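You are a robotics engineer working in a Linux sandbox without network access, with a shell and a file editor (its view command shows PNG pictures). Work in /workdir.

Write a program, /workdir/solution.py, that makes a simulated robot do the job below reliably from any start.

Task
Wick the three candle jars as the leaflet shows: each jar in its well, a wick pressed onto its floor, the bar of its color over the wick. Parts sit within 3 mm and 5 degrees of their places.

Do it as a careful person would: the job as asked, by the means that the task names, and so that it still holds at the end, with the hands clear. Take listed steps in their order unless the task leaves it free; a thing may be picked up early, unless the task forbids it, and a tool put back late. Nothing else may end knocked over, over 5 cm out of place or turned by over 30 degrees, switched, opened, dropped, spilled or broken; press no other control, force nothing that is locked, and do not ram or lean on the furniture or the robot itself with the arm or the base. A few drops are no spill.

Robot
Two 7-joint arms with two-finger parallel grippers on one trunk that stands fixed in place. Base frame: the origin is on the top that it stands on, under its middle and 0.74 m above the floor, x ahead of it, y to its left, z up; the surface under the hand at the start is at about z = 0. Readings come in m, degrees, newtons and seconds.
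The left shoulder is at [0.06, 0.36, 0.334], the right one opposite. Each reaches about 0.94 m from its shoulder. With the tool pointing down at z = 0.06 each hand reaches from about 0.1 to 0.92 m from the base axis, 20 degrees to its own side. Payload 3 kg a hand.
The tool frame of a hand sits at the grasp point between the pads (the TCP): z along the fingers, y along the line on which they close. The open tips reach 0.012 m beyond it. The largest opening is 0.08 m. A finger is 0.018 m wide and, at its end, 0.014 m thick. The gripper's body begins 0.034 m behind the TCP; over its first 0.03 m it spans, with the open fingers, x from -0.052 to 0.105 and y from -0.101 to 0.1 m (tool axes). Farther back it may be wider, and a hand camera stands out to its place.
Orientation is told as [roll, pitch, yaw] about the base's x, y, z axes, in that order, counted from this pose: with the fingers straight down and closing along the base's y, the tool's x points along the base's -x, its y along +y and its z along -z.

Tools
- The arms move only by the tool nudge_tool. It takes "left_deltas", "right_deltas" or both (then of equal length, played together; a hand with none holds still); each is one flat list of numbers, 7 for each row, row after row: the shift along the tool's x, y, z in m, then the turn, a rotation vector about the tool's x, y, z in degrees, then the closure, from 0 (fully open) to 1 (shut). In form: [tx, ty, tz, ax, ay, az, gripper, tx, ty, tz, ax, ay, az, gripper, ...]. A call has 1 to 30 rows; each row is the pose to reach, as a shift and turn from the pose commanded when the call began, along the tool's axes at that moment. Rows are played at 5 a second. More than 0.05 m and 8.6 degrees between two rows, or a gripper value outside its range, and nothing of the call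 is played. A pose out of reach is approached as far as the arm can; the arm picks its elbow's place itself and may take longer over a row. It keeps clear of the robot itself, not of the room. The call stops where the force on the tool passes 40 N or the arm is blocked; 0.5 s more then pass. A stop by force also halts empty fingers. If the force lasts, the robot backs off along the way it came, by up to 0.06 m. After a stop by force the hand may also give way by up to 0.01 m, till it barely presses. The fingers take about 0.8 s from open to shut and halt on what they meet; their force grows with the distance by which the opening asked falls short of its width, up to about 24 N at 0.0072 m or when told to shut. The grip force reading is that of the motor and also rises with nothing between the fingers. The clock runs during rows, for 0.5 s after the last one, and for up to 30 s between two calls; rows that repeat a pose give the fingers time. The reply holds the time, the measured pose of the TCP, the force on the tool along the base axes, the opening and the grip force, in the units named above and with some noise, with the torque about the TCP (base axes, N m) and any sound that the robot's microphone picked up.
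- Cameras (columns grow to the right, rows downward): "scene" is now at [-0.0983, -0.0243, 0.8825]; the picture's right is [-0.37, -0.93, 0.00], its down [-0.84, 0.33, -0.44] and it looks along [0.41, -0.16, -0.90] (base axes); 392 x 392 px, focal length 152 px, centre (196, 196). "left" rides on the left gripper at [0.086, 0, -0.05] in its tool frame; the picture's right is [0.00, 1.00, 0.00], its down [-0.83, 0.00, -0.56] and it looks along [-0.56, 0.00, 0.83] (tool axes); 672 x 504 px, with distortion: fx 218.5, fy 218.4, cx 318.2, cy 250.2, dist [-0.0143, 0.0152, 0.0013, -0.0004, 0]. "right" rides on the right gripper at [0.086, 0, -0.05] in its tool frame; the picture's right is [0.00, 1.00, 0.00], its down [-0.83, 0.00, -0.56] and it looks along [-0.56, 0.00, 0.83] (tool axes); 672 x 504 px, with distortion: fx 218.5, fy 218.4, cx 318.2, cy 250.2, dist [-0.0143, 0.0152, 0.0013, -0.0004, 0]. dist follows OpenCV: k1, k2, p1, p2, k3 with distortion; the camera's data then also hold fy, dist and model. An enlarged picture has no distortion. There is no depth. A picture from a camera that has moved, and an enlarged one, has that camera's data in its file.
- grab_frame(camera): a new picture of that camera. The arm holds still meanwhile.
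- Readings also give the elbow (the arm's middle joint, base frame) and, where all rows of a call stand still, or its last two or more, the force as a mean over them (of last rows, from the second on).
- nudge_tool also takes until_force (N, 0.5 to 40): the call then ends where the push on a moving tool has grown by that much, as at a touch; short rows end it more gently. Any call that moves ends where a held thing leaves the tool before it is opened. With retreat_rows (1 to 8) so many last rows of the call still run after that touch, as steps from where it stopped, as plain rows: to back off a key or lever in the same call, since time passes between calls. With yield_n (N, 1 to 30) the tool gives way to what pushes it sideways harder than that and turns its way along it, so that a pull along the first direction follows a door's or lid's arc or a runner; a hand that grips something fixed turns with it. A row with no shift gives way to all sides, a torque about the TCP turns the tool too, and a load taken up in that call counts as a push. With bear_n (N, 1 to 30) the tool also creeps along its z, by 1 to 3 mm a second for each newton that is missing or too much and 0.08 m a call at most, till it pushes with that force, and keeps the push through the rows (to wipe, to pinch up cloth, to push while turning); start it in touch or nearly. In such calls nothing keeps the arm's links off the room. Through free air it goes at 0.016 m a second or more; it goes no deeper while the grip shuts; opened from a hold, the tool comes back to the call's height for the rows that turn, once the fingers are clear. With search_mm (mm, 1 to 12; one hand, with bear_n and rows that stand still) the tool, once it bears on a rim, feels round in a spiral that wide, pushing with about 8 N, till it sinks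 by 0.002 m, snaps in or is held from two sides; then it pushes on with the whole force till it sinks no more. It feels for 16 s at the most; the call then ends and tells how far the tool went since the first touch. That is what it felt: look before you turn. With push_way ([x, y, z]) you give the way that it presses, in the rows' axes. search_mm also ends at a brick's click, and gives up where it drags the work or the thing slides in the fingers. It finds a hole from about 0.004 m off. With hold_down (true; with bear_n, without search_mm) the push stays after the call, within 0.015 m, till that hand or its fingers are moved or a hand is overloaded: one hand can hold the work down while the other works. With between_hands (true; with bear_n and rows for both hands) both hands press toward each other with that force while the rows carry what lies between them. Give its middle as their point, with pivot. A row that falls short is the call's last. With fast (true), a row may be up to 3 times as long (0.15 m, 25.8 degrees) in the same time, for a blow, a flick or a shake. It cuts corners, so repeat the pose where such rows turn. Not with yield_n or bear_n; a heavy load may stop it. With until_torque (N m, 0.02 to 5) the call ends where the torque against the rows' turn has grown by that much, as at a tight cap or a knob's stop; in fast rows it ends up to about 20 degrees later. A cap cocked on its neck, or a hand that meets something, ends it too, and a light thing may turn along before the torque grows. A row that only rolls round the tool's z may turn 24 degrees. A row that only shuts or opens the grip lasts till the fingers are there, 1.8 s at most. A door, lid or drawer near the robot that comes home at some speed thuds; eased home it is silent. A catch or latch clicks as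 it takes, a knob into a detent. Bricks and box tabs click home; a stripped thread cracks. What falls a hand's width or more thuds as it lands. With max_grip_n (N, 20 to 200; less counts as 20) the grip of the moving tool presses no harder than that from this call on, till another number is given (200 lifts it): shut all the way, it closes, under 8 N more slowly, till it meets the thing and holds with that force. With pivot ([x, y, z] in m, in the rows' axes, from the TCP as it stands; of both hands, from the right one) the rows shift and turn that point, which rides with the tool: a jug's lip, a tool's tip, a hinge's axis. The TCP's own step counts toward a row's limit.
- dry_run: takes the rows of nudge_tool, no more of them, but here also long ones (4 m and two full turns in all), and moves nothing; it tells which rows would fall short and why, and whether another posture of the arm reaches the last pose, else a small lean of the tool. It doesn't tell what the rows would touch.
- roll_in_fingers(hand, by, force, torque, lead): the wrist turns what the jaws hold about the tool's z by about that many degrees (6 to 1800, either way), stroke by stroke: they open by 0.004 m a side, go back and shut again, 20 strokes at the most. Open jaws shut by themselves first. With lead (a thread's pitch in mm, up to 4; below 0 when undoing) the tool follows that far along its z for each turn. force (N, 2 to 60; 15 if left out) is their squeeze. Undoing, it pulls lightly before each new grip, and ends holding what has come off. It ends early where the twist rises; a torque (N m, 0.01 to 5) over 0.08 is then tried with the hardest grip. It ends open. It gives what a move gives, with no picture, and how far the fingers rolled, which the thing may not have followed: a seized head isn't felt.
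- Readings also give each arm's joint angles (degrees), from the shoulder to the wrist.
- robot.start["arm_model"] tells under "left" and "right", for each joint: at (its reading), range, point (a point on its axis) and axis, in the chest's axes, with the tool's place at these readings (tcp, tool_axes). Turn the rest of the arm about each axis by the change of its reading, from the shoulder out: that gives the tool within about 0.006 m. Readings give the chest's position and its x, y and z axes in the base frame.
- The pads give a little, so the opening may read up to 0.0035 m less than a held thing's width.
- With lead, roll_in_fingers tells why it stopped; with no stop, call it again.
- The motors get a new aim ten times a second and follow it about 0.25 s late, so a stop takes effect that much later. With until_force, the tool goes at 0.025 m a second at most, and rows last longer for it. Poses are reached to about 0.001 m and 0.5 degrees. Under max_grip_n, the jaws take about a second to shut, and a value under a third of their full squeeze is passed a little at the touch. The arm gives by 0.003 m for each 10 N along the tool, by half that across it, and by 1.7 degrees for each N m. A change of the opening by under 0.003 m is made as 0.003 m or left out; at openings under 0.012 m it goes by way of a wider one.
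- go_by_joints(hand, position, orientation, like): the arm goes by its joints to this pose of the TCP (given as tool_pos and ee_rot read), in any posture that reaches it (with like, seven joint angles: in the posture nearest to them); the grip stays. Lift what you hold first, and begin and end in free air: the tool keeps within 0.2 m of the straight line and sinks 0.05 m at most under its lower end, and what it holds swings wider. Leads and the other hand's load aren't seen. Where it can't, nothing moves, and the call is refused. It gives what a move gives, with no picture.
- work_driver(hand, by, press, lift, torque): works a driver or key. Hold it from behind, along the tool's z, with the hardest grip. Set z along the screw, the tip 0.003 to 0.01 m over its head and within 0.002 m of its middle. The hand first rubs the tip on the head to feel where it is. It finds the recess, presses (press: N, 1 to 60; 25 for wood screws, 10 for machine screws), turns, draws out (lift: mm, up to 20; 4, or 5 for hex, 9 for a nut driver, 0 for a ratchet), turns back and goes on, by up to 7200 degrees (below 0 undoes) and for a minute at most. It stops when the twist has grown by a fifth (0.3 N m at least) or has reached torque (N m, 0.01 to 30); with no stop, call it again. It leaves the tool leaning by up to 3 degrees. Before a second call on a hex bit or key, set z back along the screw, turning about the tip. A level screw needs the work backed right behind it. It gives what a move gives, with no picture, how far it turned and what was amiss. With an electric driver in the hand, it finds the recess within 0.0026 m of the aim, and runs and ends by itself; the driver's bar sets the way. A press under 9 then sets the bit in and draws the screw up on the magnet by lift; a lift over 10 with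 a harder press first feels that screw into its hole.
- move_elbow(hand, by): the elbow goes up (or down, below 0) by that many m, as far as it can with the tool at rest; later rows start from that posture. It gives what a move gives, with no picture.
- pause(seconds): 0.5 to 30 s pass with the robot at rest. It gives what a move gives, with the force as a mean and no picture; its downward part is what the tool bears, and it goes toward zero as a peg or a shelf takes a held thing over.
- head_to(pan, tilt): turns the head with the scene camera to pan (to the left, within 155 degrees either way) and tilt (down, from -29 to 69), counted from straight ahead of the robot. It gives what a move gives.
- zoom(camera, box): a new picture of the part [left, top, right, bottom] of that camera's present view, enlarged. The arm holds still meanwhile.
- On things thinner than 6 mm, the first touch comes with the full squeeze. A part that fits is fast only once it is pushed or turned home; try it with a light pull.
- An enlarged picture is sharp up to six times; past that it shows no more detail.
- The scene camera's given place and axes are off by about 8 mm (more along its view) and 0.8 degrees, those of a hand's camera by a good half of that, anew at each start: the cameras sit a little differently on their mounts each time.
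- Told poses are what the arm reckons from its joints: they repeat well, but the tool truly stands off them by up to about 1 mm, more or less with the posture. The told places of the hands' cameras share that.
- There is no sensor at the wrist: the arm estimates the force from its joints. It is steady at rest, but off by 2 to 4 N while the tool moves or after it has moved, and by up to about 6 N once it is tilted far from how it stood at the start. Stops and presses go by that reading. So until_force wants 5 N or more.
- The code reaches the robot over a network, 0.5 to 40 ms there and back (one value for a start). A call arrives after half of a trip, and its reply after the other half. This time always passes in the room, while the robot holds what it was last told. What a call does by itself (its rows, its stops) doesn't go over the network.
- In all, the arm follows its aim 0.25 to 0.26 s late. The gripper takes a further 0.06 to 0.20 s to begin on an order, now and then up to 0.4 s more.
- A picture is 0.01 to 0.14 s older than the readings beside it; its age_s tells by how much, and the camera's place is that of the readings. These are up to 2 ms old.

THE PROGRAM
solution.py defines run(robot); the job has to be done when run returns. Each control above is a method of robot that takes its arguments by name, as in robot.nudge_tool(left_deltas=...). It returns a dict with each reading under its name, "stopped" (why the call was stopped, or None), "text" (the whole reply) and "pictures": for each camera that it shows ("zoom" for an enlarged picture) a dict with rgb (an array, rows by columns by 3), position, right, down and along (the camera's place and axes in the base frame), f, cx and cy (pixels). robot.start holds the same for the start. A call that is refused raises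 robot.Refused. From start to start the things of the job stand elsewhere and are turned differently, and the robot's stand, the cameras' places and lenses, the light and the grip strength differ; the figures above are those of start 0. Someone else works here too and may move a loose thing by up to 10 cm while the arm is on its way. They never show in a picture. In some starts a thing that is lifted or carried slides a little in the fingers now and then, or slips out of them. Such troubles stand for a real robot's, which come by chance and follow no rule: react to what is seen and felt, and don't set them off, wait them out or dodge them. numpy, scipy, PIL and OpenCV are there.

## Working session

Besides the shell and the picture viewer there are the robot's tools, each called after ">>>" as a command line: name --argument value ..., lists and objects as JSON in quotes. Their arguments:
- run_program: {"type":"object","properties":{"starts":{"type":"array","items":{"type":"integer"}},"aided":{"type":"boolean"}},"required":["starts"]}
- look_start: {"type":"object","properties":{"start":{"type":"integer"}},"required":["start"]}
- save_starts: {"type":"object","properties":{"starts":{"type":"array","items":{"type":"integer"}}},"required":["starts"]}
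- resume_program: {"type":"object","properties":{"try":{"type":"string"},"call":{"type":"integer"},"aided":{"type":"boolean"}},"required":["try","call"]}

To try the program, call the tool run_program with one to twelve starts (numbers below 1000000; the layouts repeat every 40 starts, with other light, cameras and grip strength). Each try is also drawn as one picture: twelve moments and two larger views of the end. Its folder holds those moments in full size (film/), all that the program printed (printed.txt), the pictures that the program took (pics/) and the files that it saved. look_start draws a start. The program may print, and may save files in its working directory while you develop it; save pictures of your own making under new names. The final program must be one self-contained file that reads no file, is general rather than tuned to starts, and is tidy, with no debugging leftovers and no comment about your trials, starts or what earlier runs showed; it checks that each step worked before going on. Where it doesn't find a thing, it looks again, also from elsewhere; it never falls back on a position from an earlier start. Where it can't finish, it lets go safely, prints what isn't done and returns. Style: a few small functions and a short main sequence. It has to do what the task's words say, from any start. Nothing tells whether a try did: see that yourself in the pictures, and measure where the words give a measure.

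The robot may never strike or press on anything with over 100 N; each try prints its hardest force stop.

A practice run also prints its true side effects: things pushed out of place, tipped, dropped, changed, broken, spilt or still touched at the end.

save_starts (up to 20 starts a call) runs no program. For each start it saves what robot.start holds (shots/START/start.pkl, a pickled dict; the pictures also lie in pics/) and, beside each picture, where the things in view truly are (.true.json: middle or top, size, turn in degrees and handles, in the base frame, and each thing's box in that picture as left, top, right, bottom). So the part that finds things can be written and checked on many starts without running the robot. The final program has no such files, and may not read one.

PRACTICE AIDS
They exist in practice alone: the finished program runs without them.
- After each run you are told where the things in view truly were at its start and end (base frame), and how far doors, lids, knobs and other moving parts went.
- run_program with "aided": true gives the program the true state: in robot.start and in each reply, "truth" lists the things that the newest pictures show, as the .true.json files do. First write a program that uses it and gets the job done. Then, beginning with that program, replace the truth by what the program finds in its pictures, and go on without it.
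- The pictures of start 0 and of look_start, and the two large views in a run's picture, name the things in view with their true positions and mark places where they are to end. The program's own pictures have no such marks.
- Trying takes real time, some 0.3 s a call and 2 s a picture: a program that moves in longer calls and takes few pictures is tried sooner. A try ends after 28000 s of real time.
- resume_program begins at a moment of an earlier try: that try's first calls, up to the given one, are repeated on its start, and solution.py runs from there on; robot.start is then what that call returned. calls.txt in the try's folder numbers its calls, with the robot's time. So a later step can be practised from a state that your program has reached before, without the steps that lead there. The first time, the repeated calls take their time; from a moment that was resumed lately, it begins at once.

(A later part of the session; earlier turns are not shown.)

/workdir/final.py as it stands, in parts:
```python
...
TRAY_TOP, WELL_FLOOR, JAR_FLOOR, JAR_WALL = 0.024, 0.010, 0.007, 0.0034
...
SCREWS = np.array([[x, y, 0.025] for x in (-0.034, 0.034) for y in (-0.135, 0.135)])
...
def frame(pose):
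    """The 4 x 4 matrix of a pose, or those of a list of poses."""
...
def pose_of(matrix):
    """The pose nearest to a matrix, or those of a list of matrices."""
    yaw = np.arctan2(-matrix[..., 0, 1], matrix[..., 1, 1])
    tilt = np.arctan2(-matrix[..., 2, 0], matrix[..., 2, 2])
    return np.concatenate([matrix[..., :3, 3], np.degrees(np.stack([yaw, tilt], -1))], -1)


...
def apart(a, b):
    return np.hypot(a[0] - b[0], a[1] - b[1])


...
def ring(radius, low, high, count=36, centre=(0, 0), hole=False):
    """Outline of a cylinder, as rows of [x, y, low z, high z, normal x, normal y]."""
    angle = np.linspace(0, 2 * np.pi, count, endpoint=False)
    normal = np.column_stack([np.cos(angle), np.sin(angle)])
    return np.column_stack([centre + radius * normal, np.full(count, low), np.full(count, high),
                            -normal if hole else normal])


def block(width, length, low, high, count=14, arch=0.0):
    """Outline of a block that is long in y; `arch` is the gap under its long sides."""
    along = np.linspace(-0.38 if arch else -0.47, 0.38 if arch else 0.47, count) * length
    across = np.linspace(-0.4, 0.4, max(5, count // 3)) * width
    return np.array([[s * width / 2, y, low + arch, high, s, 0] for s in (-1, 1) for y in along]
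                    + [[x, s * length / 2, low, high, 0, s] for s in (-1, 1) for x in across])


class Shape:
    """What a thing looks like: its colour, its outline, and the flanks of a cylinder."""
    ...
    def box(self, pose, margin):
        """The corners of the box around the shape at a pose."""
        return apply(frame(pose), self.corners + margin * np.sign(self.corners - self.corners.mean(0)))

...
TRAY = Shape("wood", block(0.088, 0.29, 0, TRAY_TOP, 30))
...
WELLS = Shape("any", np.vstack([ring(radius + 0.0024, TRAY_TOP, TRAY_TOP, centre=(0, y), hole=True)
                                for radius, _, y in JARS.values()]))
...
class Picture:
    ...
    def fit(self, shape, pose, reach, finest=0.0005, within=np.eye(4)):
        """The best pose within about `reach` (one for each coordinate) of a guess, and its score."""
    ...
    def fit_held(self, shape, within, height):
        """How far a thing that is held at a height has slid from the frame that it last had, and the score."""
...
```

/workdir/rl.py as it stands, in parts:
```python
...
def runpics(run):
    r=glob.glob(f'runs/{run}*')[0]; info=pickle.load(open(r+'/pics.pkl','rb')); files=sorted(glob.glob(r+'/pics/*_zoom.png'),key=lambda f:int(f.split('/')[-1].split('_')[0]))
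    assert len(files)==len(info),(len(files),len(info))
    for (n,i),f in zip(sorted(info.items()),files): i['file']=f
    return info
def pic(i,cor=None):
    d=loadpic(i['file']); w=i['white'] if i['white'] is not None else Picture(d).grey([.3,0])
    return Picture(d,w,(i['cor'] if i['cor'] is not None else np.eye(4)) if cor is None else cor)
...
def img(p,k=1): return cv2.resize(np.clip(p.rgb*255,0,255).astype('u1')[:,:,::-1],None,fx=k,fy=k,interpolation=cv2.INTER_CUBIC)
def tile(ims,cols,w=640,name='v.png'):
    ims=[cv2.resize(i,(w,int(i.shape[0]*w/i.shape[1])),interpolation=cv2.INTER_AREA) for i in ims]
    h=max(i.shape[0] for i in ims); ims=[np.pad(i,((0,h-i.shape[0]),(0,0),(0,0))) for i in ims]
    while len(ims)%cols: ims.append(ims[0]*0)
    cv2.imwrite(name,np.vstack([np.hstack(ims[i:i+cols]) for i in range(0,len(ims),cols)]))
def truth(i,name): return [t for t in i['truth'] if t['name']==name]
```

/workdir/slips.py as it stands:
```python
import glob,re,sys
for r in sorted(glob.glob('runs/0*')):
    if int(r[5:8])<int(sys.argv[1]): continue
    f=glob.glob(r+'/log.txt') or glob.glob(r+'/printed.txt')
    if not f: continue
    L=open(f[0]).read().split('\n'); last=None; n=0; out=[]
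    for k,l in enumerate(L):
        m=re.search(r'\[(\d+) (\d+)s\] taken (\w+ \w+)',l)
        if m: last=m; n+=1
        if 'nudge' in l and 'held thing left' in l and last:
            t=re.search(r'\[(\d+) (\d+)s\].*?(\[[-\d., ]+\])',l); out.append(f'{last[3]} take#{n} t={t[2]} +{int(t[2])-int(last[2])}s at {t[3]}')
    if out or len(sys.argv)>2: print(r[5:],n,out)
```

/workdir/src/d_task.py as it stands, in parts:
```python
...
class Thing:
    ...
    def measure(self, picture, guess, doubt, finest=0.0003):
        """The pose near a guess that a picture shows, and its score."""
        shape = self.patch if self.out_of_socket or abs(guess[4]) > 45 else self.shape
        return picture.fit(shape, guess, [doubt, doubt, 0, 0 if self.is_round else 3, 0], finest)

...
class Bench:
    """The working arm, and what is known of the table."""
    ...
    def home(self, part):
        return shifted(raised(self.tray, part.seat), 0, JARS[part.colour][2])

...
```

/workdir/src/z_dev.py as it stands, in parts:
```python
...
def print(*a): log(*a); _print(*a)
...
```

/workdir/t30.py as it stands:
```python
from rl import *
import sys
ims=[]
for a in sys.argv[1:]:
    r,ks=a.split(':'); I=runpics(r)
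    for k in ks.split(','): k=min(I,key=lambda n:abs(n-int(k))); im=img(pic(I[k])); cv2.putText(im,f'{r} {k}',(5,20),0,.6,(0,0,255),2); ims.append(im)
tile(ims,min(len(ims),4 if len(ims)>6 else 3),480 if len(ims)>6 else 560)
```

```bash
cd /workdir; python3 slips.py 22; for s in 21 27; do echo == $s; grep -v "dry\|calib\|survey" runs/023_start$s/log.txt | sed 's/  */ /g; s/ hold \[.*//; s/polar \[[^]]*\] //' | cut -c1-190 > /tmp/l$s.txt; done; sed -n 1,75p /tmp/l21.txt
```

```text
022_start6 7 ['green jar take#1 t=109 +24s at [0.3732, 0.1818, 0.0661]']
023_start24 10 ['orange jar take#2 t=114 +25s at [0.1165, -0.0212, 0.0899]']
023_start25 11 ['green jar take#1 t=68 +1s at [0.3048, -0.1102, 0.0865]']
023_start27 22 ['orange jar take#2 t=130 +27s at [0.1286, -0.0632, 0.0908]', 'orange bar take#7 t=285 +3s at [0.5193, -0.2952, 0.1478]', 'orange bar take#22 t=840 +6s at [0.5038, -0.2891, 0.0721]']
== 21
== 27
[6 9s] tray (array([ 0.314 , -0.3012, 0. , 45. , 0. ]), np.float32(0.5053009)) leaflet (array([ 0.4138, -0.1519, 0. , 43.625 , 0. ]), np.float32(0.62258375))
[37 49s] tray [ 0.3058 -0.2895 0. 224.7924 0. ]
[40 55s] grip green jar [ 0.1416 -0.0408 0.048 0. 48. ] merit 0.011892272982171565
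[46 64s] taken green jar [ 0.1415 -0.0414 0.0301 0.1 -0. ] score 0.93 e[ 1.5 -3.4 29.6] w 0.0506
[49 68s] hold slide [ 0.0014 0.0005 -0.002 0. -0.5 ] score 0.94 e[-1.1 -3.6 -1.7] at [ 0.3014 -0.2868 0.0838 -75.1767 48.1004]
[52 70s] hold slide [-0. 0. 0. 0. 0.] score 0.94 e[-1.2 -3.2 -1.8] TILT 1 at [ 0.3013 -0.2855 0.0787 -75.3757 48.4004]
[54 74s] nudge {'until_force': 7} [0.3014, -0.2857, 0.0704] [-0.3, 48.4, -75.6] w 0.0506 F [1.6, -0.1, 0.5] [] the force on the tool changed by as much
[56 75s] hold slide [-0.0012 -0.0004 0.0005 0. 1. ] score 0.92 e[-1.4 -2.5 -1.5] TILT 1 at [ 0.3017 -0.2855 0.0875 -75.3753 48.5004]
[59 78s] hold slide [-0. 0. 0. 0. 0.] score 0.92 e[-1.1 -3.2 -1.4] TILT 1 at [ 0.3019 -0.2848 0.0786 -75.0056 47.4007]
[62 82s] nudge {'until_force': 7} [0.3022, -0.2861, 0.07] [-0.4, 47.3, -75.8] w 0.0506 F [0.8, 0.3, 3.2] [] the force on the tool changed by as much
[64 83s] hold slide [-0. 0. 0. 0. 0.] score 0.92 e[-1.7 -2.6 -0.9] TILT 1 at [ 0.3013 -0.2852 0.0871 -75.0056 47.4007]
[67 85s] hold slide [0.0002 0.0004 0. 0. 0. ] score 0.92 e[-0.6 -2.7 -1.3] TILT 1 at [ 0.302 -0.2852 0.0787 -75.0056 47.4007]
[69 89s] nudge {'until_force': 7} [0.3022, -0.2856, 0.07] [-0.4, 47.3, -75.3] w 0.0506 F [1.2, -0.8, 0.0] [] the force on the tool changed by as much
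[70 89s] Trying again: the green jar does not go home.
[74 96s] nudge {'until_force': 6} [0.3336, -0.4812, 0.0496] [-0.4, 47.2, -129.4] w 0.0506 F [1.1, 2.0, 1.9] [] the force on the tool changed by as much
[76 99s] put down
[89 115s] examined True green jar [ 0.336 -0.4804 -0. -39.8078 0. ] views 3 score 0.82 e[-1. -1.4 -0.5]
[92 129s] grip green jar [ 0.3359 -0.4771 0.048 80.1922 39. ] merit 0.010687134624224564
[98 138s] taken green jar [ 0.3353 -0.4778 0.0297 80.1261 -0. ] score 0.87 e[-1.7 1.2 29.2] w 0.0506
[102 145s] hold slide [0.0004 0.0004 0. 0. 0. ] score 0.88 e[-1.1 -2.6 -1. ] TILT 1 at [ 0.3022 -0.2863 0.0835 -75.1884 38.9004]
[105 148s] hold slide [-0.0002 -0.0004 -0.0005 0. 0. ] score 0.89 e[-0.9 -3.1 -1.1] TILT 1 at [ 0.3019 -0.2859 0.0769 -75.1884 38.9004]
[107 151s] nudge {'until_force': 7} [0.3023, -0.2854, 0.069] [-0.2, 39.2, -75.3] w 0.0506 F [3.8, -3.9, 1.7] [] the force on the tool changed by as much
[109 152s] hold slide [-0. 0. 0.0005 0. 0. ] score 0.88 e[-1.1 -3.3 -0.8] at [ 0.3019 -0.2861 0.0867 -75.2369 39.1 ]
[112 155s] hold slide [-0.0002 0. 0. 0. 0. ] score 0.88 e[-1.6 -2.8 -1. ] at [ 0.3025 -0.2858 0.0775 -75.2371 39. ]
[114 158s] nudge {'until_force': 7} [0.3018, -0.286, 0.0684] [-0.1, 39.0, -75.3] w 0.0506 F [0.1, -2.2, 1.5] [] the force on the tool changed by as much
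[116 159s] hold slide [0.0002 0. 0. 0. 0. ] score 0.88 e[-0.9 -2.9 -1.2] at [ 0.3021 -0.2857 0.0863 -75.3 39. ]
[119 162s] hold slide [0.0002 0.0004 0. 0. 0. ] score 0.89 e[-1.3 -3.2 -1.1] at [ 0.3023 -0.2859 0.0774 -75.2371 39. ]
[121 166s] nudge {'until_force': 7} [0.302, -0.2861, 0.0684] [-0.1, 39.0, -75.3] w 0.0506 F [2.3, -0.5, 1.0] [] the force on the tool changed by as much
[122 166s] Trying again: the green jar does not go home.
[126 174s] nudge {'until_force': 6} [0.4972, -0.4069, 0.048] [0.3, 39.1, -6.0] w 0.0506 F [1.7, 0.4, 3.1] [] the force on the tool changed by as much
[128 176s] put down
[140 189s] examined True green jar [ 0.4974 -0.4057 -0. 135.5297 -0. ] views 3 score 0.72 e[ 0.4 -1.7 -0.5]
[143 202s] grip green jar [ 0.4973 -0.4058 0.048 0.5297 48. ] merit 0.01249527534396641
[149 210s] taken green jar [ 0.4975 -0.4056 0.0299 0.8516 0. ] score 0.95 e[ 0.5 -1.6 29.4] w 0.0499
[152 214s] hold slide [-0.0004 0.0004 -0.0005 0. 0.5 ] score 0.92 e[-0.8 -2.3 -0.8] TILT 1 at [ 0.302 -0.287 0.0845 -75.2 48.3 ]
[155 217s] hold slide [0.0002 0. 0. 0. 0. ] score 0.92 e[-0.8 -2.5 -1.2] TILT 1 at [ 0.3019 -0.2867 0.0781 -75.1263 47.5 ]
[158 221s] nudge {'until_force': 7} [0.3022, -0.2863, 0.0693] [-0.1, 47.5, -75.1] w 0.0499 F [-1.3, -0.2, -0.4] [] the force on the tool changed by as much
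[160 222s] hold slide [ 0.0002 0. -0.0005 0. 0. ] score 0.93 e[-1. -2.3 -1.2] TILT 1 at [ 0.3013 -0.2853 0.0866 -75.5935 47.2007]
[163 225s] hold slide [-0.0002 0. 0.0005 0. 0. ] score 0.93 e[-1.1 -3. -0.9] TILT 1 at [ 0.3025 -0.2862 0.0784 -75.3 47.4 ]
[165 228s] nudge {'until_force': 7} [0.3015, -0.2866, 0.069] [-0.1, 47.4, -75.3] w 0.0499 F [1.7, -0.1, 1.4] [] the force on the tool changed by as much
[167 229s] hold slide [0.0002 0. 0. 0. 0. ] score 0.93 e[-0.7 -3. -1. ] TILT 1 at [ 0.3009 -0.286 0.0863 -75.2 47.4 ]
[170 232s] hold slide [-0. 0. 0. 0. 0.] score 0.93 e[-0.7 -3.2 -1.2] TILT 1 at [ 0.3019 -0.2852 0.0781 -75.3 47.4 ]
[175 238s] nudge {'until_force': 7} [0.3021, -0.2865, 0.0692] [-0.1, 47.3, -75.3] w 0.0499 F [0.1, 0.6, 0.0] [] the force on the tool changed by as much
[176 238s] Trying again: the green jar does not go home.
[180 246s] nudge {'until_force': 6} [0.3347, -0.4818, 0.0486] [-0.1, 47.5, -128.9] w 0.0499 F [1.7, 1.1, 1.9] [] the force on the tool changed by as much
[182 248s] put down
[195 264s] examined True green jar [ 0.3363 -0.4817 -0. 25.4529 0. ] views 3 score 0.82 e[-1.7 -1.7 -0.5]
[198 276s] grip orange jar [ 0.4656 -0.318 0.036 45. 30. ] merit 0.012101159564472785
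[204 284s] taken orange jar [ 0.4655 -0.3184 0.0302 44.9505 -0.1 ] score 0.90 e[-0.6 -1.4 29.7] w 0.0442
[207 288s] hold slide [0.0004 0.0004 0. 0. 0. ] score 0.85 e[ 0.9 -0.3 -0.7] at [ 0.239 -0.2216 0.0715 44.8003 30.1002]
[210 290s] hold slide [-0.0006 0. 0.0005 0. 0. ] score 0.85 e[ 0.1 -0.5 -0.5] at [ 0.2396 -0.2224 0.0642 44.8 30.0002]
[213 295s] nudge {'until_force': 6} [0.2398, -0.2219, 0.0457] [-0.2, 30.1, 44.7] w 0.0442 F [-0.2, -1.3, 1.5] [] the force on the tool changed by as much
[213 295s] seated, off mm [0.4 0.1 0.5]
[216 297s] HOME orange jar off mm [0.8 0.2 0. 0. ] score 0.87 e[ 0.6 -0.9 -0.5]
[219 300s] grip blue jar [ 0.3409 -0.2121 0.06 30. 30. ] merit 0.01399930014607036
[221 304s] nudge {'until_force': 7} [0.3407, -0.2123, 0.0806] [0.1, 30.0, 30.1] w 0.073 F [0.9, -0.8, 2.5] [] the force on the tool changed by as much
[221 304s] Trying again: the hand met something on its way down to the blue jar.
[236 324s] examined True blue jar [ 0.3287 -0.1398 0. 148.2968 0. ] views 3 score 0.76 e[ 1.7 -1.8 -0.5]
[239 334s] grip blue jar [ 0.3279 -0.1387 0.06 43.2968 21. ] merit 0.01320580553094349
[245 342s] taken blue jar [ 0.3273 -0.1395 0.0303 43.4357 -0.0001] score 0.82 e[ 0.3 -1.5 29.8] w 0.0557
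[248 345s] hold slide [ 0.0004 0.0004 -0.001 0. 0. ] score 0.86 e[ 0.2 -0.5 -0.5] at [ 0.3699 -0.3548 0.0968 -0.5643 20.9 ]
[251 348s] hold slide [ 0.0002 -0.0004 0.0005 0. 0. ] score 0.86 e[ 0.6 -1.2 -1. ] at [ 0.3701 -0.3551 0.0898 -0.0643 20.9 ]
[254 353s] nudge {'until_force': 6} [0.3704, -0.3545, 0.0702] [-0.2, 20.8, -0.1] w 0.0557 F [-0.6, -0.7, 2.3] [] the force on the tool changed by as much
[254 353s] seated, off mm [ 0.4 0.1 -0.1]
[257 355s] HOME blue jar off mm [-0.5 0.8 0. 0. ] score 0.92 e[ 0.1 -1. -0.5]
[261 361s] grip green jar [ 0.3358 -0.4814 0.048 -124.5471 30. ] merit 0.011093434300557474
[267 370s] taken green jar [ 0.3343 -0.4824 0.0297 -124.5502 0.1 ] score 0.83 e[-3.7 -2.4 29.2] w 0.0502
[295 387s] hold slide [-0.0008 0.0004 -0.0005 0. 0. ] score 0.84 e[ 1.1 -1.1 -1.7] at [ 0.3029 -0.2858 0.0842 -0.6988 29.8006]
[298 389s] hold slide [ 0.0002 0. 0.0005 0. -0.5 ] score 0.86 e[ 0.3 -0.6 -0.6] at [ 0.3031 -0.2863 0.0778 -0.1988 29.8006]
[301 394s] nudge {'until_force': 6} [0.3035, -0.2859, 0.0576] [0.2, 30.5, 0.0] w 0.0499 F [0.1, -1.8, 4.2] [] the force on the tool changed by as much
[301 394s] seated, off mm [ 0. 0.6 -0.3]
[304 396s] HOME green jar off mm [0.7 0.3 0. 0. ] score 0.90 e[ 1. -1.6 -0.5]
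[307 400s] grip green wick [ 0.5208 -0.5669 0.088 -30. 30. ] merit 0.013995255906158369
[313 407s] taken green wick [ 0.5204 -0.5665 0.036 -30.3009 0.4001] score 0.58 e[-0.3 -1.7 29.2] w 0.0026
[316 411s] hold slide [-0.0009 0.0004 -0.001 0. 0.5 ] score 0.83 e[ 0.8 -0.3 -0.5] at [ 0.3021 -0.2868 0.166 14.7503 29.8 ]
```

```bash
cd /workdir; grep -v "hold slide\|until_force" /tmp/l27.txt | awk '/taken orange bar/{f=1} f' | cut -c1-150 | head -64
```

```text
[216 282s] taken orange bar [ 0.5291 -0.3031 0.0296 143.35 -0. ] score 0.96 e[ 0.1 -1.1 29.1]y0.3 w 0.0578
[218 285s] nudge {} [0.5193, -0.2952, 0.1478] [0.0, 29.9, 140.9] w 0.0136 F [-1.6, 0.9, 0.6] [] the held thing left the tool; the comman
[218 285s] Trying again: the arm was held up on its way (stopped in row 5 (right hand): the held thing left the tool; the commanded pose is now the me
[233 304s] examined True orange bar [ 0.4632 -0.2558 0.0151 149.4317 179.6728] views 3 score 0.95 e[ 0.2 0.3 -0.4]y-0.6 TILT 180
[236 310s] grip orange bar [ 0.4658 -0.2559 0.018 -30.412 15.3272] merit 0.0071686918785145316
[243 318s] taken orange bar [ 0.4624 -0.2564 0.045 149.5738 179.3728] score 0.80 e[-0.6 -0.3 29.5]y-0.4 TILT 180 w 0.0576
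[249 327s] put down
[261 339s] examined True orange bar [ 0.457 -0.2761 0.0151 -168.1447 -179.1547] views 3 score 0.92 e[ -5.8 -20. -0.4]y41.9 TILT 180
[261 339s] made room [ 0.457 -0.2761 0.0151 -168.1447 -179.1547]
[261 339s] attempt open orange bar 0.003
[264 347s] grip orange bar [ 0.4611 -0.2735 0.0182 11.3397 31.1547] merit 0.01389295626063303
[271 355s] taken orange bar [ 0.4568 -0.2774 0.0445 -168.0033 -179.1547] score 0.81 e[ -6.1 -21.4 29. ]y42.0 TILT 180 w 0.0578
[277 362s] put down
[289 374s] examined True orange bar [ 0.4566 -0.2754 0.015 -167.588 179.8545] views 3 score 0.92 e[-0.4 0.6 -0.5]y0.4 TILT 180
[289 374s] made room [ 0.4566 -0.2754 0.015 -167.588 179.8545]
[289 374s] attempt open orange bar 0.003
[292 384s] grip green bar [ 0.7367 -0.3289 0.018 51.0625 0. ] merit 0.011443015115585629
[298 392s] taken green bar [ 0.7372 -0.329 0.0299 51.0997 -0. ] score 0.91 e[ 0.2 -0. 29.4]y0.1 w 0.0636
[305 403s] put down
[305 403s] made room [ 0.4939 -0.5531 -0. -69.1003 0. ]
[305 403s] attempt open green bar 0.003
[308 405s] grip green bar [ 0.4957 -0.557 0.018 -69.0847 30. ] merit 0.01057596272438858
[314 412s] taken green bar [ 0.4941 -0.553 0.029 -68.8 -0.0002] score 0.94 e[ 0.1 1. 28.5]y0.2 w 0.0637
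[324 427s] seated, off mm [-0.1 0.1 -0.8]
[327 429s] HOME green bar off mm [-0.4 0.1 0. -0.5] score 0.91 e[-0.6 0. -0.5]y0.5
[331 435s] grip blue bar [ 0.658 -0.3483 0.018 -78.1719 30. ] merit 0.013171809889946687
[338 442s] taken blue bar [ 0.6528 -0.3267 0.0294 11.9509 0.2595] score 1.00 e[-0.2 1.3 28.9]y-0.0 w 0.0192
[344 453s] put down
[344 453s] made room [ 0.4457 -0.4849 0. 116.8994 -0. ]
[344 453s] attempt open blue bar 0.003
[347 457s] grip blue bar [ 0.4478 -0.4876 0.018 -63.0694 30. ] merit 0.013723921416877222
[353 465s] taken blue bar [ 0.4455 -0.4835 0.0299 116.35 0.1997] score 0.98 e[-0.5 1.5 29.4]y-0.7 w 0.0697
[363 479s] seated, off mm [-0. -0.1 -0.1]
[366 481s] HOME blue bar off mm [ 0.2 0. 0. -0.2] score 0.96 e[-0.3 0.4 -0.5]y-0.2
[370 489s] grip orange bar [ 0.4568 -0.2754 0.018 -168.1349 -0.1455] merit 0.00918424079149974
[376 497s] taken orange bar [ 0.4578 -0.2752 0.0455 -167.3 179.8545] score 0.80 e[ 0.8 0.8 30. ]y0.7 TILT 180 w 0.0576
[382 504s] put down
[395 521s] examined True orange bar [ 0.4554 -0.2759 0.0154 11.3863 179.5759] views 3 score 0.92 e[-0.5 0.1 -0.1]y0.4 TILT 180
[395 521s] made room [ 0.4554 -0.2759 0.0154 11.3863 179.5759]
[395 521s] attempt open orange bar 0.003
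[398 529s] grip orange bar [ 0.4591 -0.2736 0.0184 11.3238 31.5759] merit 0.013854331864697806
[404 537s] taken orange bar [ 0.4552 -0.2767 0.0462 11.7478 179.5759] score 0.83 e[-0.7 -0.7 30.7]y0.7 TILT 180 w 0.0578
[410 543s] put down
[422 556s] examined True orange bar [ 0.4569 -0.2736 0.0151 12.8656 179.7066] views 3 score 0.95 e[-0. 0.4 -0.4]y-0.1 TILT 180
[422 556s] made room [ 0.4569 -0.2736 0.0151 12.8656 179.7066]
[422 556s] attempt open orange bar 0.003
[432 573s] grip orange bar [ 0.4551 -0.2756 0.018 -167.1344 15.2934] merit 0.008290411648507934
[438 580s] taken orange bar [ 0.4584 -0.2752 0.0448 12.7264 179.7066] score 0.81 e[ 1.5 -1.2 29.3]y-0.3 TILT 180 w 0.0576
[450 589s] put down
[476 607s] examined True orange bar [ 0.4551 -0.2762 0.0151 11.7666 179.4871] views 3 score 0.92 e[ 0.2 -0.2 -0.4]y-0.2 TILT 180
[476 607s] made room [ 0.4551 -0.2762 0.0151 11.7666 179.4871]
[476 607s] attempt open orange bar 0.003
[479 616s] grip orange bar [ 0.4593 -0.2736 0.0181 11.5634 31.4871] merit 0.013862511866453929
[485 623s] taken orange bar [ 0.4545 -0.2738 0.0449 12.3958 179.4871] score 0.80 e[-0.5 2.3 29.4]y0.4 TILT 180 w 0.0578
[491 630s] put down
[503 642s] examined True orange bar [ 0.4574 -0.2774 0.015 -168.327 -179.8098] views 3 score 0.92 e[-0.6 0.6 -0.5]y-0.3 TILT 180
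[503 642s] made room [ 0.4574 -0.2774 0.015 -168.327 -179.8098]
[503 642s] attempt open orange bar 0.003
[513 658s] grip orange bar [ 0.4554 -0.2792 0.018 -168.4051 15.1902] merit 0.008308939124019945
[519 666s] taken orange bar [ 0.4585 -0.2784 0.0452 -167.9 -179.8098] score 0.82 e[ 0.5 -0.4 29.7]y0.1 TILT 180 w 0.0578
[531 675s] put down
[545 692s] examined True orange bar [ 0.4548 -0.2757 0.0153 -168.321 -178.2349] views 3 score 0.92 e[ 0. 0.3 -0.2]y-0.3 TILT 180
[545 692s] made room [ 0.4548 -0.2757 0.0153 -168.321 -178.2349]
[545 692s] attempt open orange bar 0.003
```

```bash
cd /workdir; grep "^\[2[012][0-9] \|^\[23[0-9] \|^\[198" runs/023_start21/log.txt | grep -v "dry\|hold slide" | sed 's/  */ /g' | cut -c1-260; python3 t30.py 023_start21:198,216,219,226,230,236
```

```text
[198 276s] survey [ 0.466 -0.3189 0.0958] wick holder e[-0.1 -2.3 -0. ]y-0.5 | orange jar e[-0.4 -1. -0.5] | blue jar e[ 0.5 -1.2 -0.5] | orange bar e[-0.9 -2.1 -0.5]y1.8
[198 276s] grip orange jar [ 0.4656 -0.318 0.036 45. 30. ] polar [ 0.4078 5.9108 0.036 39.0892 30. ] merit 0.012101159564472785
[204 284s] taken orange jar [ 0.4655 -0.3184 0.0302 44.9505 -0.1 ] score 0.90 e[-0.6 -1.4 29.7] w 0.0442 hold [ 0.0177 0. -0.031 -0. -30.2003]
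[213 295s] nudge {'until_force': 6} [0.2398, -0.2219, 0.0457] [-0.2, 30.1, 44.7] w 0.0442 F [-0.2, -1.3, 1.5] [] the force on the tool changed by as much
[213 295s] seated, off mm [0.4 0.1 0.5]
[216 297s] HOME orange jar off mm [0.8 0.2 0. 0. ] score 0.87 e[ 0.6 -0.9 -0.5]
[219 300s] survey [ 0.3416 -0.2137 0.1198] blue jar e[ 2.9 -13.1 -0.5]
[219 300s] grip blue jar [ 0.3409 -0.2121 0.06 30. 30. ] polar [ 0.3175 27.7641 0.06 2.2359 30. ] merit 0.01399930014607036
[221 304s] nudge {'until_force': 7} [0.3407, -0.2123, 0.0806] [0.1, 30.0, 30.1] w 0.073 F [0.9, -0.8, 2.5] [] the force on the tool changed by as much
[221 304s] Trying again: the hand met something on its way down to the blue jar.
[226 309s] survey [ 0.4535 -0.1956 0.2501] wick holder e[-0.4 -0.4 -0. ]y-0.6 | green jar e[-0.5 0.3 -0.5] | green bar e[-2. -1.2 -0.5]y-0.5 | blue bar e[-2. -1. -0.5]y0.1 | blue jar e[ 0.3 1.8 35.7] | green wick e[-0.7 -3.6 -0.8] | orange wick e[-0.4 -3.7 -0.
[236 324s] examined True blue jar [ 0.3287 -0.1398 0. 148.2968 0. ] views 3 score 0.76 e[ 1.7 -1.8 -0.5]
[239 334s] survey [ 0.3285 -0.1401 0.1199] blue jar e[ 0.9 -0.7 -0.5]
[239 334s] grip blue jar [ 0.3279 -0.1387 0.06 43.2968 21. ] polar [ 0.3475 39.5579 0.06 3.7389 21. ] merit 0.01320580553094349
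```

View /workdir/v.png

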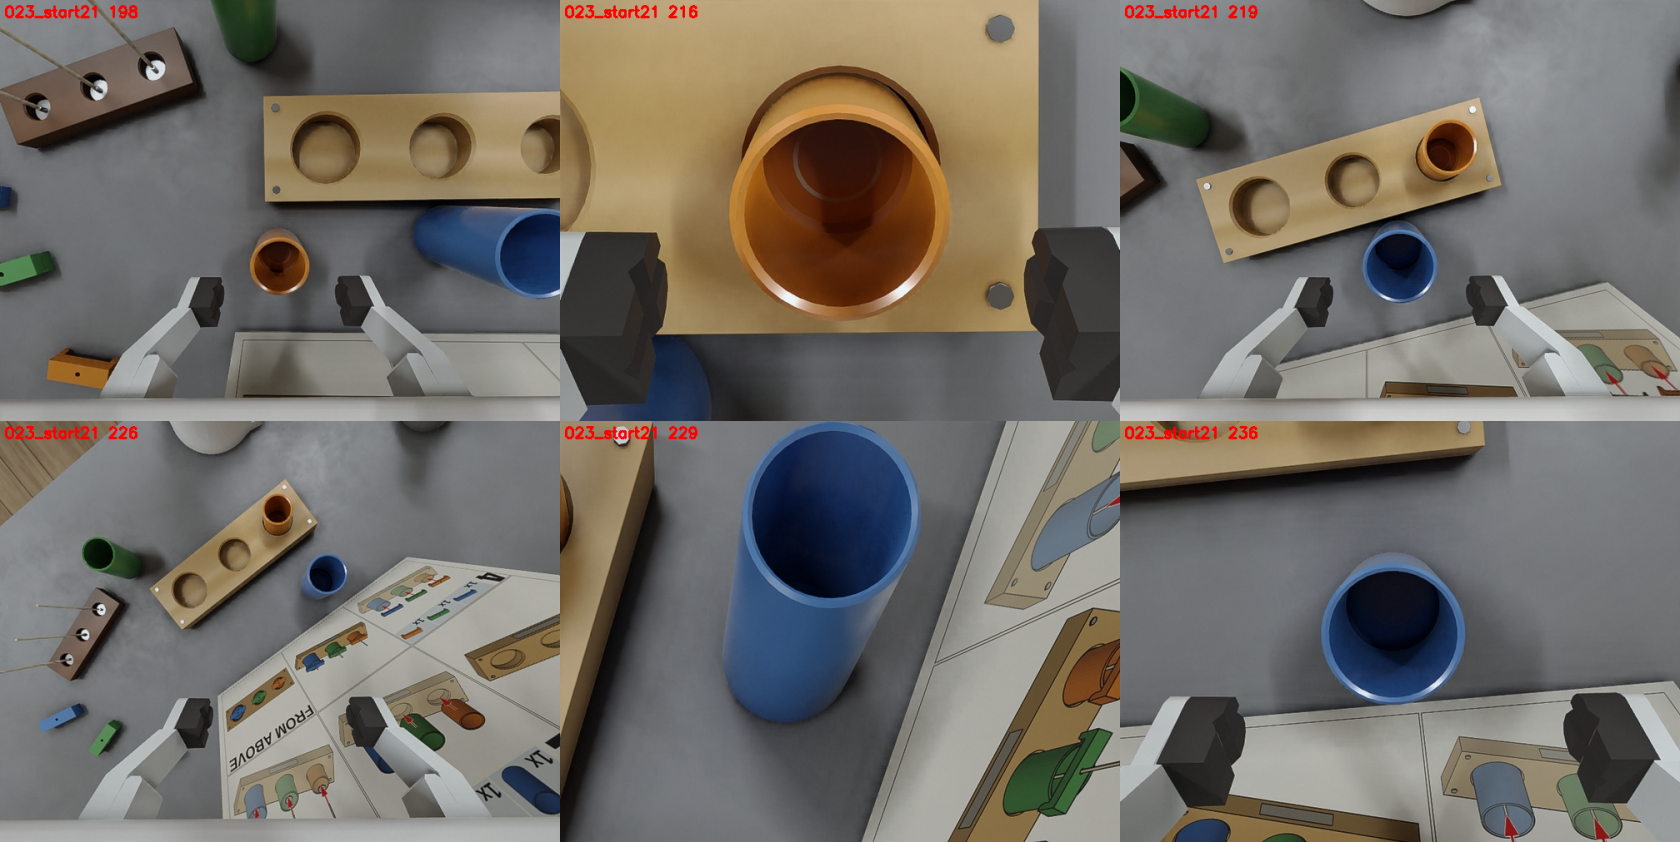

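```bash
cd /workdir; python3 - <<'E'
from rl import *
I=runpics('023_start21'); ks=[k for k,i in I.items() if i['held']]
print([(k,I[k]['held']) for k in ks])
pick={}
for k in ks: pick.setdefault(I[k]['held'],[]).append(k)
sel=[pick['green jar'][1],pick['orange jar'][1],pick['green wick'][0],pick['green wick'][1],pick['blue wick'][1],pick['orange bar'][0],pick['orange bar'][1],pick['blue bar'][1]]
tile([img(pic(I[k])) for k in sel],4,440)
E
```

```text
[(49, 'green jar'), (52, 'green jar'), (56, 'green jar'), (59, 'green jar'), (64, 'green jar'), (67, 'green jar'), (102, 'green jar'), (105, 'green jar'), (109, 'green jar'), (112, 'green jar'), (116, 'green jar'), (119, 'green jar'), (152, 'green jar'), (155, 'green jar'), (160, 'green jar'), (163, 'green jar'), (167, 'green jar'), (170, 'green jar'), (207, 'orange jar'), (210, 'orange jar'), (248, 'blue jar'), (251, 'blue jar'), (295, 'green jar'), (298, 'green jar'), (316, 'green wick'), (319, 'green wick'), (338, 'orange wick'), (341, 'orange wick'), (362, 'blue wick'), (365, 'blue wick'), (398, 'orange bar'), (401, 'orange bar'), (419, 'green bar'), (422, 'green bar'), (440, 'blue bar'), (443, 'blue bar')]
```

View /workdir/v.png

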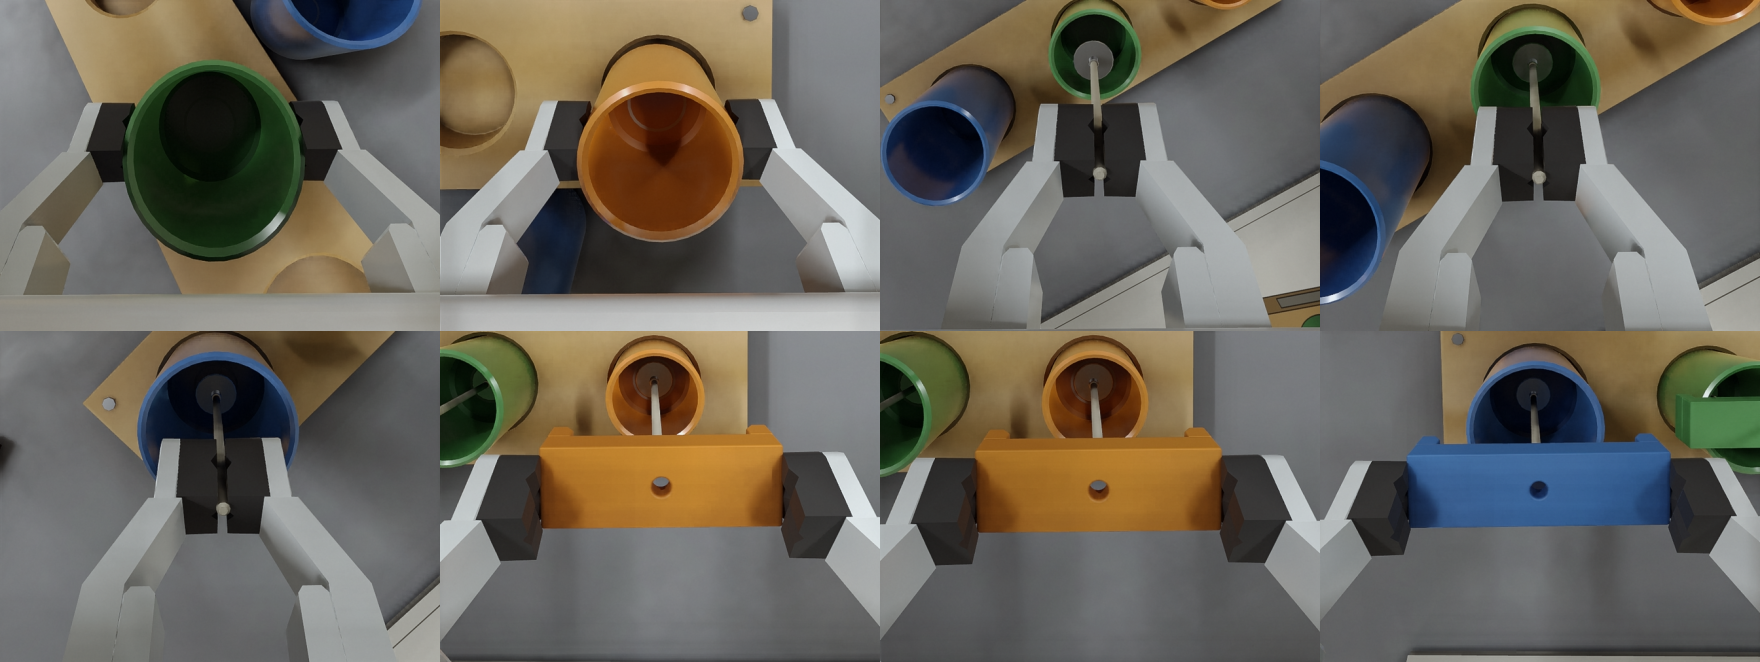

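```bash
cd /workdir; cat > t40.py <<'E'
from rl import *
import sys
TOP=Shape("any", np.vstack([WELLS.outline, block(0.088,0.29,TRAY_TOP,TRAY_TOP,30), *[ring(0.0035,.025,.025,12,s[:2]) for s in SCREWS]]))
EDGE=Shape("any", np.vstack([WELLS.outline, TRAY.outline]))
out={}
runs=sorted(glob.glob('runs/023*'))+sorted(glob.glob('runs/017*'))
for r in runs:
    I=runpics(r[5:]); b=Bench(None); P={p.name:p for p in b.parts}; ks=sorted(I)
    b.tray=I[ks[-1]]['tray']
    ctrue=np.array(min([(.3057,-.2884),(.2349,-.2177),(.2772,.2599)],key=lambda q:apart(q,b.tray)))
    for k in ks:
        i=I[k]
        if not i['held'] or not i['truth']: continue
        part=P[i['held']]; p=pic(i); within=i['at']@i['hold']; home=b.home(part)
        if apart(pose_of(within),home)>.01: continue
        slide,sc=p.fit_held(part.shape,within,part.grasps[0].height); est=pose_of(within@frame(slide))
        mid=part.shape.box(est,0).mean(0); nm={'jar':part.colour+' candle jar','bar':part.colour+' centering bar','wick':'wick'}[part.kind]
        T=truth(i,nm)
        if not T: continue
        t=min(T,key=lambda t:np.linalg.norm(t['centre']-mid)); e=(mid-t['centre'])[:2]
        R=frame([0,0,0,pose_of(i['at'])[3],0])[:2,:2]
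        row=dict(run=r[5:],k=k,name=part.name,h=est[2]-home[2],tilt=pose_of(i['at'])[4])
        if part.kind=='jar':
            row['old']=(e-(b.tray[:2]-ctrue))@R
            for n,s in (('wells',WELLS),('top',TOP),('edge',EDGE)):
                q,s_=p.fit(s,b.tray,[.003,.003,0,0,0],.0003); row[n]=(e-(q[:2]-ctrue))@R; row[n+'_s']=s_
        else:
            jar=P[part.colour+' jar']; J=truth(i,part.colour+' candle jar')
            if not J: continue
            row['old']=(e-(home[:2]-J[0]['centre'][:2]))@R
            q,s_=jar.measure(p,b.home(jar),.003); row['jar']=(e-(q[:2]-J[0]['centre'][:2]))@R; row['jar_s']=s_
            q,s_=p.fit(TOP,b.tray,[.003,.003,0,0,0],.0003); row['top']=(e-(q[:2]-ctrue))@R; row['top_s']=s_
        out.setdefault(part.kind,[]).append(row)
pickle.dump(out,open('servo.pkl','wb'))
for kind,rows in out.items():
    print(kind,len(rows))
    for n in rows[0]:
        if isinstance(rows[0][n],np.ndarray):
            a=np.array([r[n] for r in rows])*1000; d=np.hypot(*a.T); s=[r.get(n+'_s',0) for r in rows]
            print('  ',n,'mean',a.mean(0).round(2),'sd',a.std(0).round(2),'p50/90/max',np.percentile(d,[50,90,100]).round(2),'score min/med %.2f %.2f'%(min(s),np.median(s)))
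E
time python3 t40.py
```

```text
jar 128
   old mean [ 0.14 -0.3 ] sd [0.65 0.68] p50/90/max [0.59 1.96 2.76] score min/med 0.00 0.00
   wells mean [ 0.04 -0.03] sd [0.53 0.69] p50/90/max [0.56 1.41 3.06] score min/med 0.21 0.37
   top mean [ 0.13 -0.07] sd [0.67 0.59] p50/90/max [0.53 1.   3.63] score min/med 0.20 0.29
   edge mean [ 0.12 -0.08] sd [0.69 0.61] p50/90/max [0.53 1.03 3.63] score min/med 0.23 0.31
wick 108
   old mean [0.46 0.16] sd [0.7  0.52] p50/90/max [0.83 1.53 2.57] score min/med 0.00 0.00
   jar mean [0.38 0.06] sd [0.66 0.42] p50/90/max [0.75 1.27 2.17] score min/med 0.68 0.78
   top mean [0.53 0.  ] sd [0.63 0.33] p50/90/max [0.73 1.29 2.11] score min/med 0.22 0.33
bar 140
   old mean [-1.25 -0.04] sd [2.63 0.56] p50/90/max [0.97 5.67 6.26] score min/med 0.00 0.00
   jar mean [-1.15  0.16] sd [2.52 0.49] p50/90/max [0.83 5.32 6.22] score min/med 0.48 0.72
   top mean [-0.99  0.01] sd [2.15 0.38] p50/90/max [0.72 4.54 5.24] score min/med 0.23 0.32
real	5m36.174s
user	5m43.164s
sys	0m5.848s
```

```bash
cd /workdir; python3 - <<'E'
import pickle,numpy as np
np.set_printoptions(precision=1,suppress=True)
o=pickle.load(open('servo.pkl','rb'))
for kind,key in (('jar','top'),('wick','jar'),('bar','jar')):
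    for r in o[kind]:
        if np.hypot(*r[key])>.0016 or (kind=='jar' and np.hypot(*r['old'])>.0015 and r['k']<110): print(r['run'],r['k'],r['name'],'h %.0f tilt %.0f'%(r['h']*1000,r['tilt']),*[f"{n} {r[n]*1000}" for n in ('old','wells','top','jar') if n in r])
E
```

```text
023_start21 49 green jar h 24 tilt 48 old [ 2.1 -1.8] wells [ 1.4 -2.1] top [1.3 0.4]
023_start21 52 green jar h 19 tilt 48 old [ 1.7 -1.8] wells [2.  2.4] top [2.4 1.6]
023_start21 56 green jar h 28 tilt 49 old [ 1.  -1.8] wells [-0.2  0.2] top [-0.2  0. ]
023_start21 59 green jar h 19 tilt 47 old [ 1.8 -1.7] wells [-0.5  1.8] top [2.1 1.2]
023_start21 64 green jar h 28 tilt 47 old [ 1.  -2.2] wells [-0.3 -0.7] top [-0.3 -0.5]
023_start21 67 green jar h 19 tilt 47 old [ 1.4 -1.1] wells [0.7 2.1] top [0.8 1.7]
023_start21 102 green jar h 26 tilt 39 old [ 1.1 -1.6] wells [-0.3  0.3] top [-3.1 -1.9]
023_start21 105 green jar h 18 tilt 39 old [ 1.7 -1.4] wells [0.7 0.1] top [0.7 0. ]
023_start21 109 green jar h 29 tilt 39 old [ 1.8 -1.8] wells [ 0.4 -0.3] top [ 0.4 -0.3]
023_start21 170 green jar h 19 tilt 47 old [ 1.9 -1.3] wells [-0.5  1.9] top [2.3 1.5]
017_start12 70 orange jar h 26 tilt 30 old [ 0.2 -0.8] wells [-1.9 -0.4] top [-2.3 -2.2]
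017_start13 70 orange jar h 20 tilt 30 old [-0.7 -0.4] wells [-0.5 -0.4] top [-2.6 -2.4]
023_start19 147 orange wick h 13 tilt 30 old [1.2 0.6] top [1.7 0. ] jar [2.1 0.5]
023_start21 338 orange wick h 55 tilt 30 old [ 2.5 -0.4] top [2.1 0.3] jar [1.6 0.7]
023_start24 177 orange wick h 13 tilt 30 old [0.8 0.7] top [0.8 0.6] jar [1.3 1.1]
017_start20 184 orange wick h 13 tilt 29 old [1.3 1. ] top [1.1 0.4] jar [1.7 0.5]
017_start13 181 orange bar h 78 tilt 30 old [0.7 0.5] top [-0.2 -0.3] jar [4.  0.6]
017_start13 184 orange bar h 66 tilt 31 old [0.4 0.7] top [-0.4 -0.1] jar [4.1 0.9]
017_start36 218 green bar h 52 tilt 48 old [-0.3 -0.3] top [-0.5 -0.1] jar [-2.8  2.5]
017_start36 262 blue bar h 52 tilt 30 old [-6.2 -0. ] top [-4.9  0.2] jar [-5.7  0.3]
017_start36 265 blue bar h 41 tilt 31 old [-6.1  0.4] top [-5.1  0.9] jar [-5.7  0.9]
017_start36 270 blue bar h 50 tilt 32 old [-5.6  0.4] top [-4.8  0.3] jar [-5.5  0.4]
017_start36 273 blue bar h 41 tilt 34 old [-5.5 -0.6] top [-4.6 -0.3] jar [-5.2 -0.2]
017_start36 277 blue bar h 50 tilt 34 old [-5.2  0.2] top [-4.4  0.5] jar [-4.9  0.6]
017_start36 280 blue bar h 40 tilt 35 old [-5.2 -0.3] top [-3.9 -0.1] jar [-4.7 -0. ]
017_start36 305 blue bar h 52 tilt 30 old [-5.6  0.5] top [-4.2  0.6] jar [-5.   0.7]
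017_start36 308 blue bar h 41 tilt 36 old [-5.8  0.4] top [-4.6  0.7] jar [-5.4  0.7]
017_start36 314 blue bar h 50 tilt 36 old [-5.3  0.2] top [-4.1  0.4] jar [-4.8  0.6]
017_start36 317 blue bar h 41 tilt 35 old [-5.4 -0.1] top [-4.3  0.2] jar [-5.   0.2]
017_start36 321 blue bar h 50 tilt 35 old [-5.7  0. ] top [-4.1  0.1] jar [-4.9  0.1]
017_start36 324 blue bar h 41 tilt 35 old [-5.5 -0.7] top [-4.3 -0.5] jar [-5.1 -0.4]
017_start36 348 blue bar h 52 tilt 30 old [-5.  -0.2] top [-3.9  0.2] jar [-4.7  0.3]
017_start36 351 blue bar h 41 tilt 35 old [-5.1 -0.3] top [-4.2 -0.3] jar [-5.  -0.3]
017_start36 355 blue bar h 50 tilt 35 old [-5.4  0.5] top [-4.3  0.6] jar [-5.1  0.8]
017_start36 358 blue bar h 41 tilt 35 old [-5.5 -0.2] top [-4.1  0. ] jar [-4.8  0.1]
017_start36 362 blue bar h 50 tilt 36 old [-5.3 -0.5] top [-4.  -0.1] jar [-5.  -0.2]
017_start36 365 blue bar h 41 tilt 36 old [-5.3  0.4] top [-4.1  0.8] jar [-4.9  0.7]
017_start36 389 blue bar h 52 tilt 30 old [-5.7  0.2] top [-4.3  0.5] jar [-5.2  0.6]
017_start36 392 blue bar h 40 tilt 35 old [-5.4  0.2] top [-4.4  0.6] jar [-5.2  0.5]
017_start36 396 blue bar h 50 tilt 36 old [-5.5 -0.2] top [-4.4 -0.2] jar [-5.2 -0.1]
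017_start36 399 blue bar h 41 tilt 36 old [-5.4 -0.5] top [-4.1 -0.2] jar [-4.9 -0.2]
017_start36 403 blue bar h 50 tilt 35 old [-5.4  0.2] top [-4.4  0.3] jar [-5.2  0.2]
017_start36 406 blue bar h 41 tilt 36 old [-5.6 -0.3] top [-4.5 -0.1] jar [-5.2 -0.1]
017_start36 430 blue bar h 52 tilt 30 old [-6.   0.3] top [-4.5  0.5] jar [-5.5  0.6]
017_start36 433 blue bar h 40 tilt 31 old [-5.5 -0.3] top [-4.3 -0.1] jar [-5.2 -0.1]
017_start36 437 blue bar h 49 tilt 33 old [-5.8  0. ] top [-4.7  0.3] jar [-5.4  0.3]
017_start36 440 blue bar h 41 tilt 33 old [-6.  -0.7] top [-4.7 -0.4] jar [-5.6 -0.4]
017_start36 444 blue bar h 49 tilt 34 old [-5.4 -0.3] top [-4.4 -0.1] jar [-5.3 -0.1]
017_start36 447 blue bar h 41 tilt 35 old [-5.8 -0.1] top [-4.6  0.1] jar [-5.5  0.1]
017_start36 472 blue bar h 53 tilt 31 old [-5.9  0.8] top [-4.9  0.8] jar [-5.7  0.9]
017_start36 475 blue bar h 41 tilt 32 old [-6.2  0.5] top [-5.   0.8] jar [-5.9  0.8]
017_start36 479 blue bar h 50 tilt 32 old [-6.2  0.2] top [-5.2  0.3] jar [-5.9  0.3]
017_start36 482 blue bar h 41 tilt 33 old [-5.8  0.3] top [-4.6  0.3] jar [-5.4  0.4]
017_start36 488 blue bar h 50 tilt 34 old [-6.1  0.3] top [-5.2  0.8] jar [-6.2  0.8]
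017_start36 491 blue bar h 41 tilt 35 old [-5.8 -0.7] top [-4.8 -0.4] jar [-5.6 -0.4]
```

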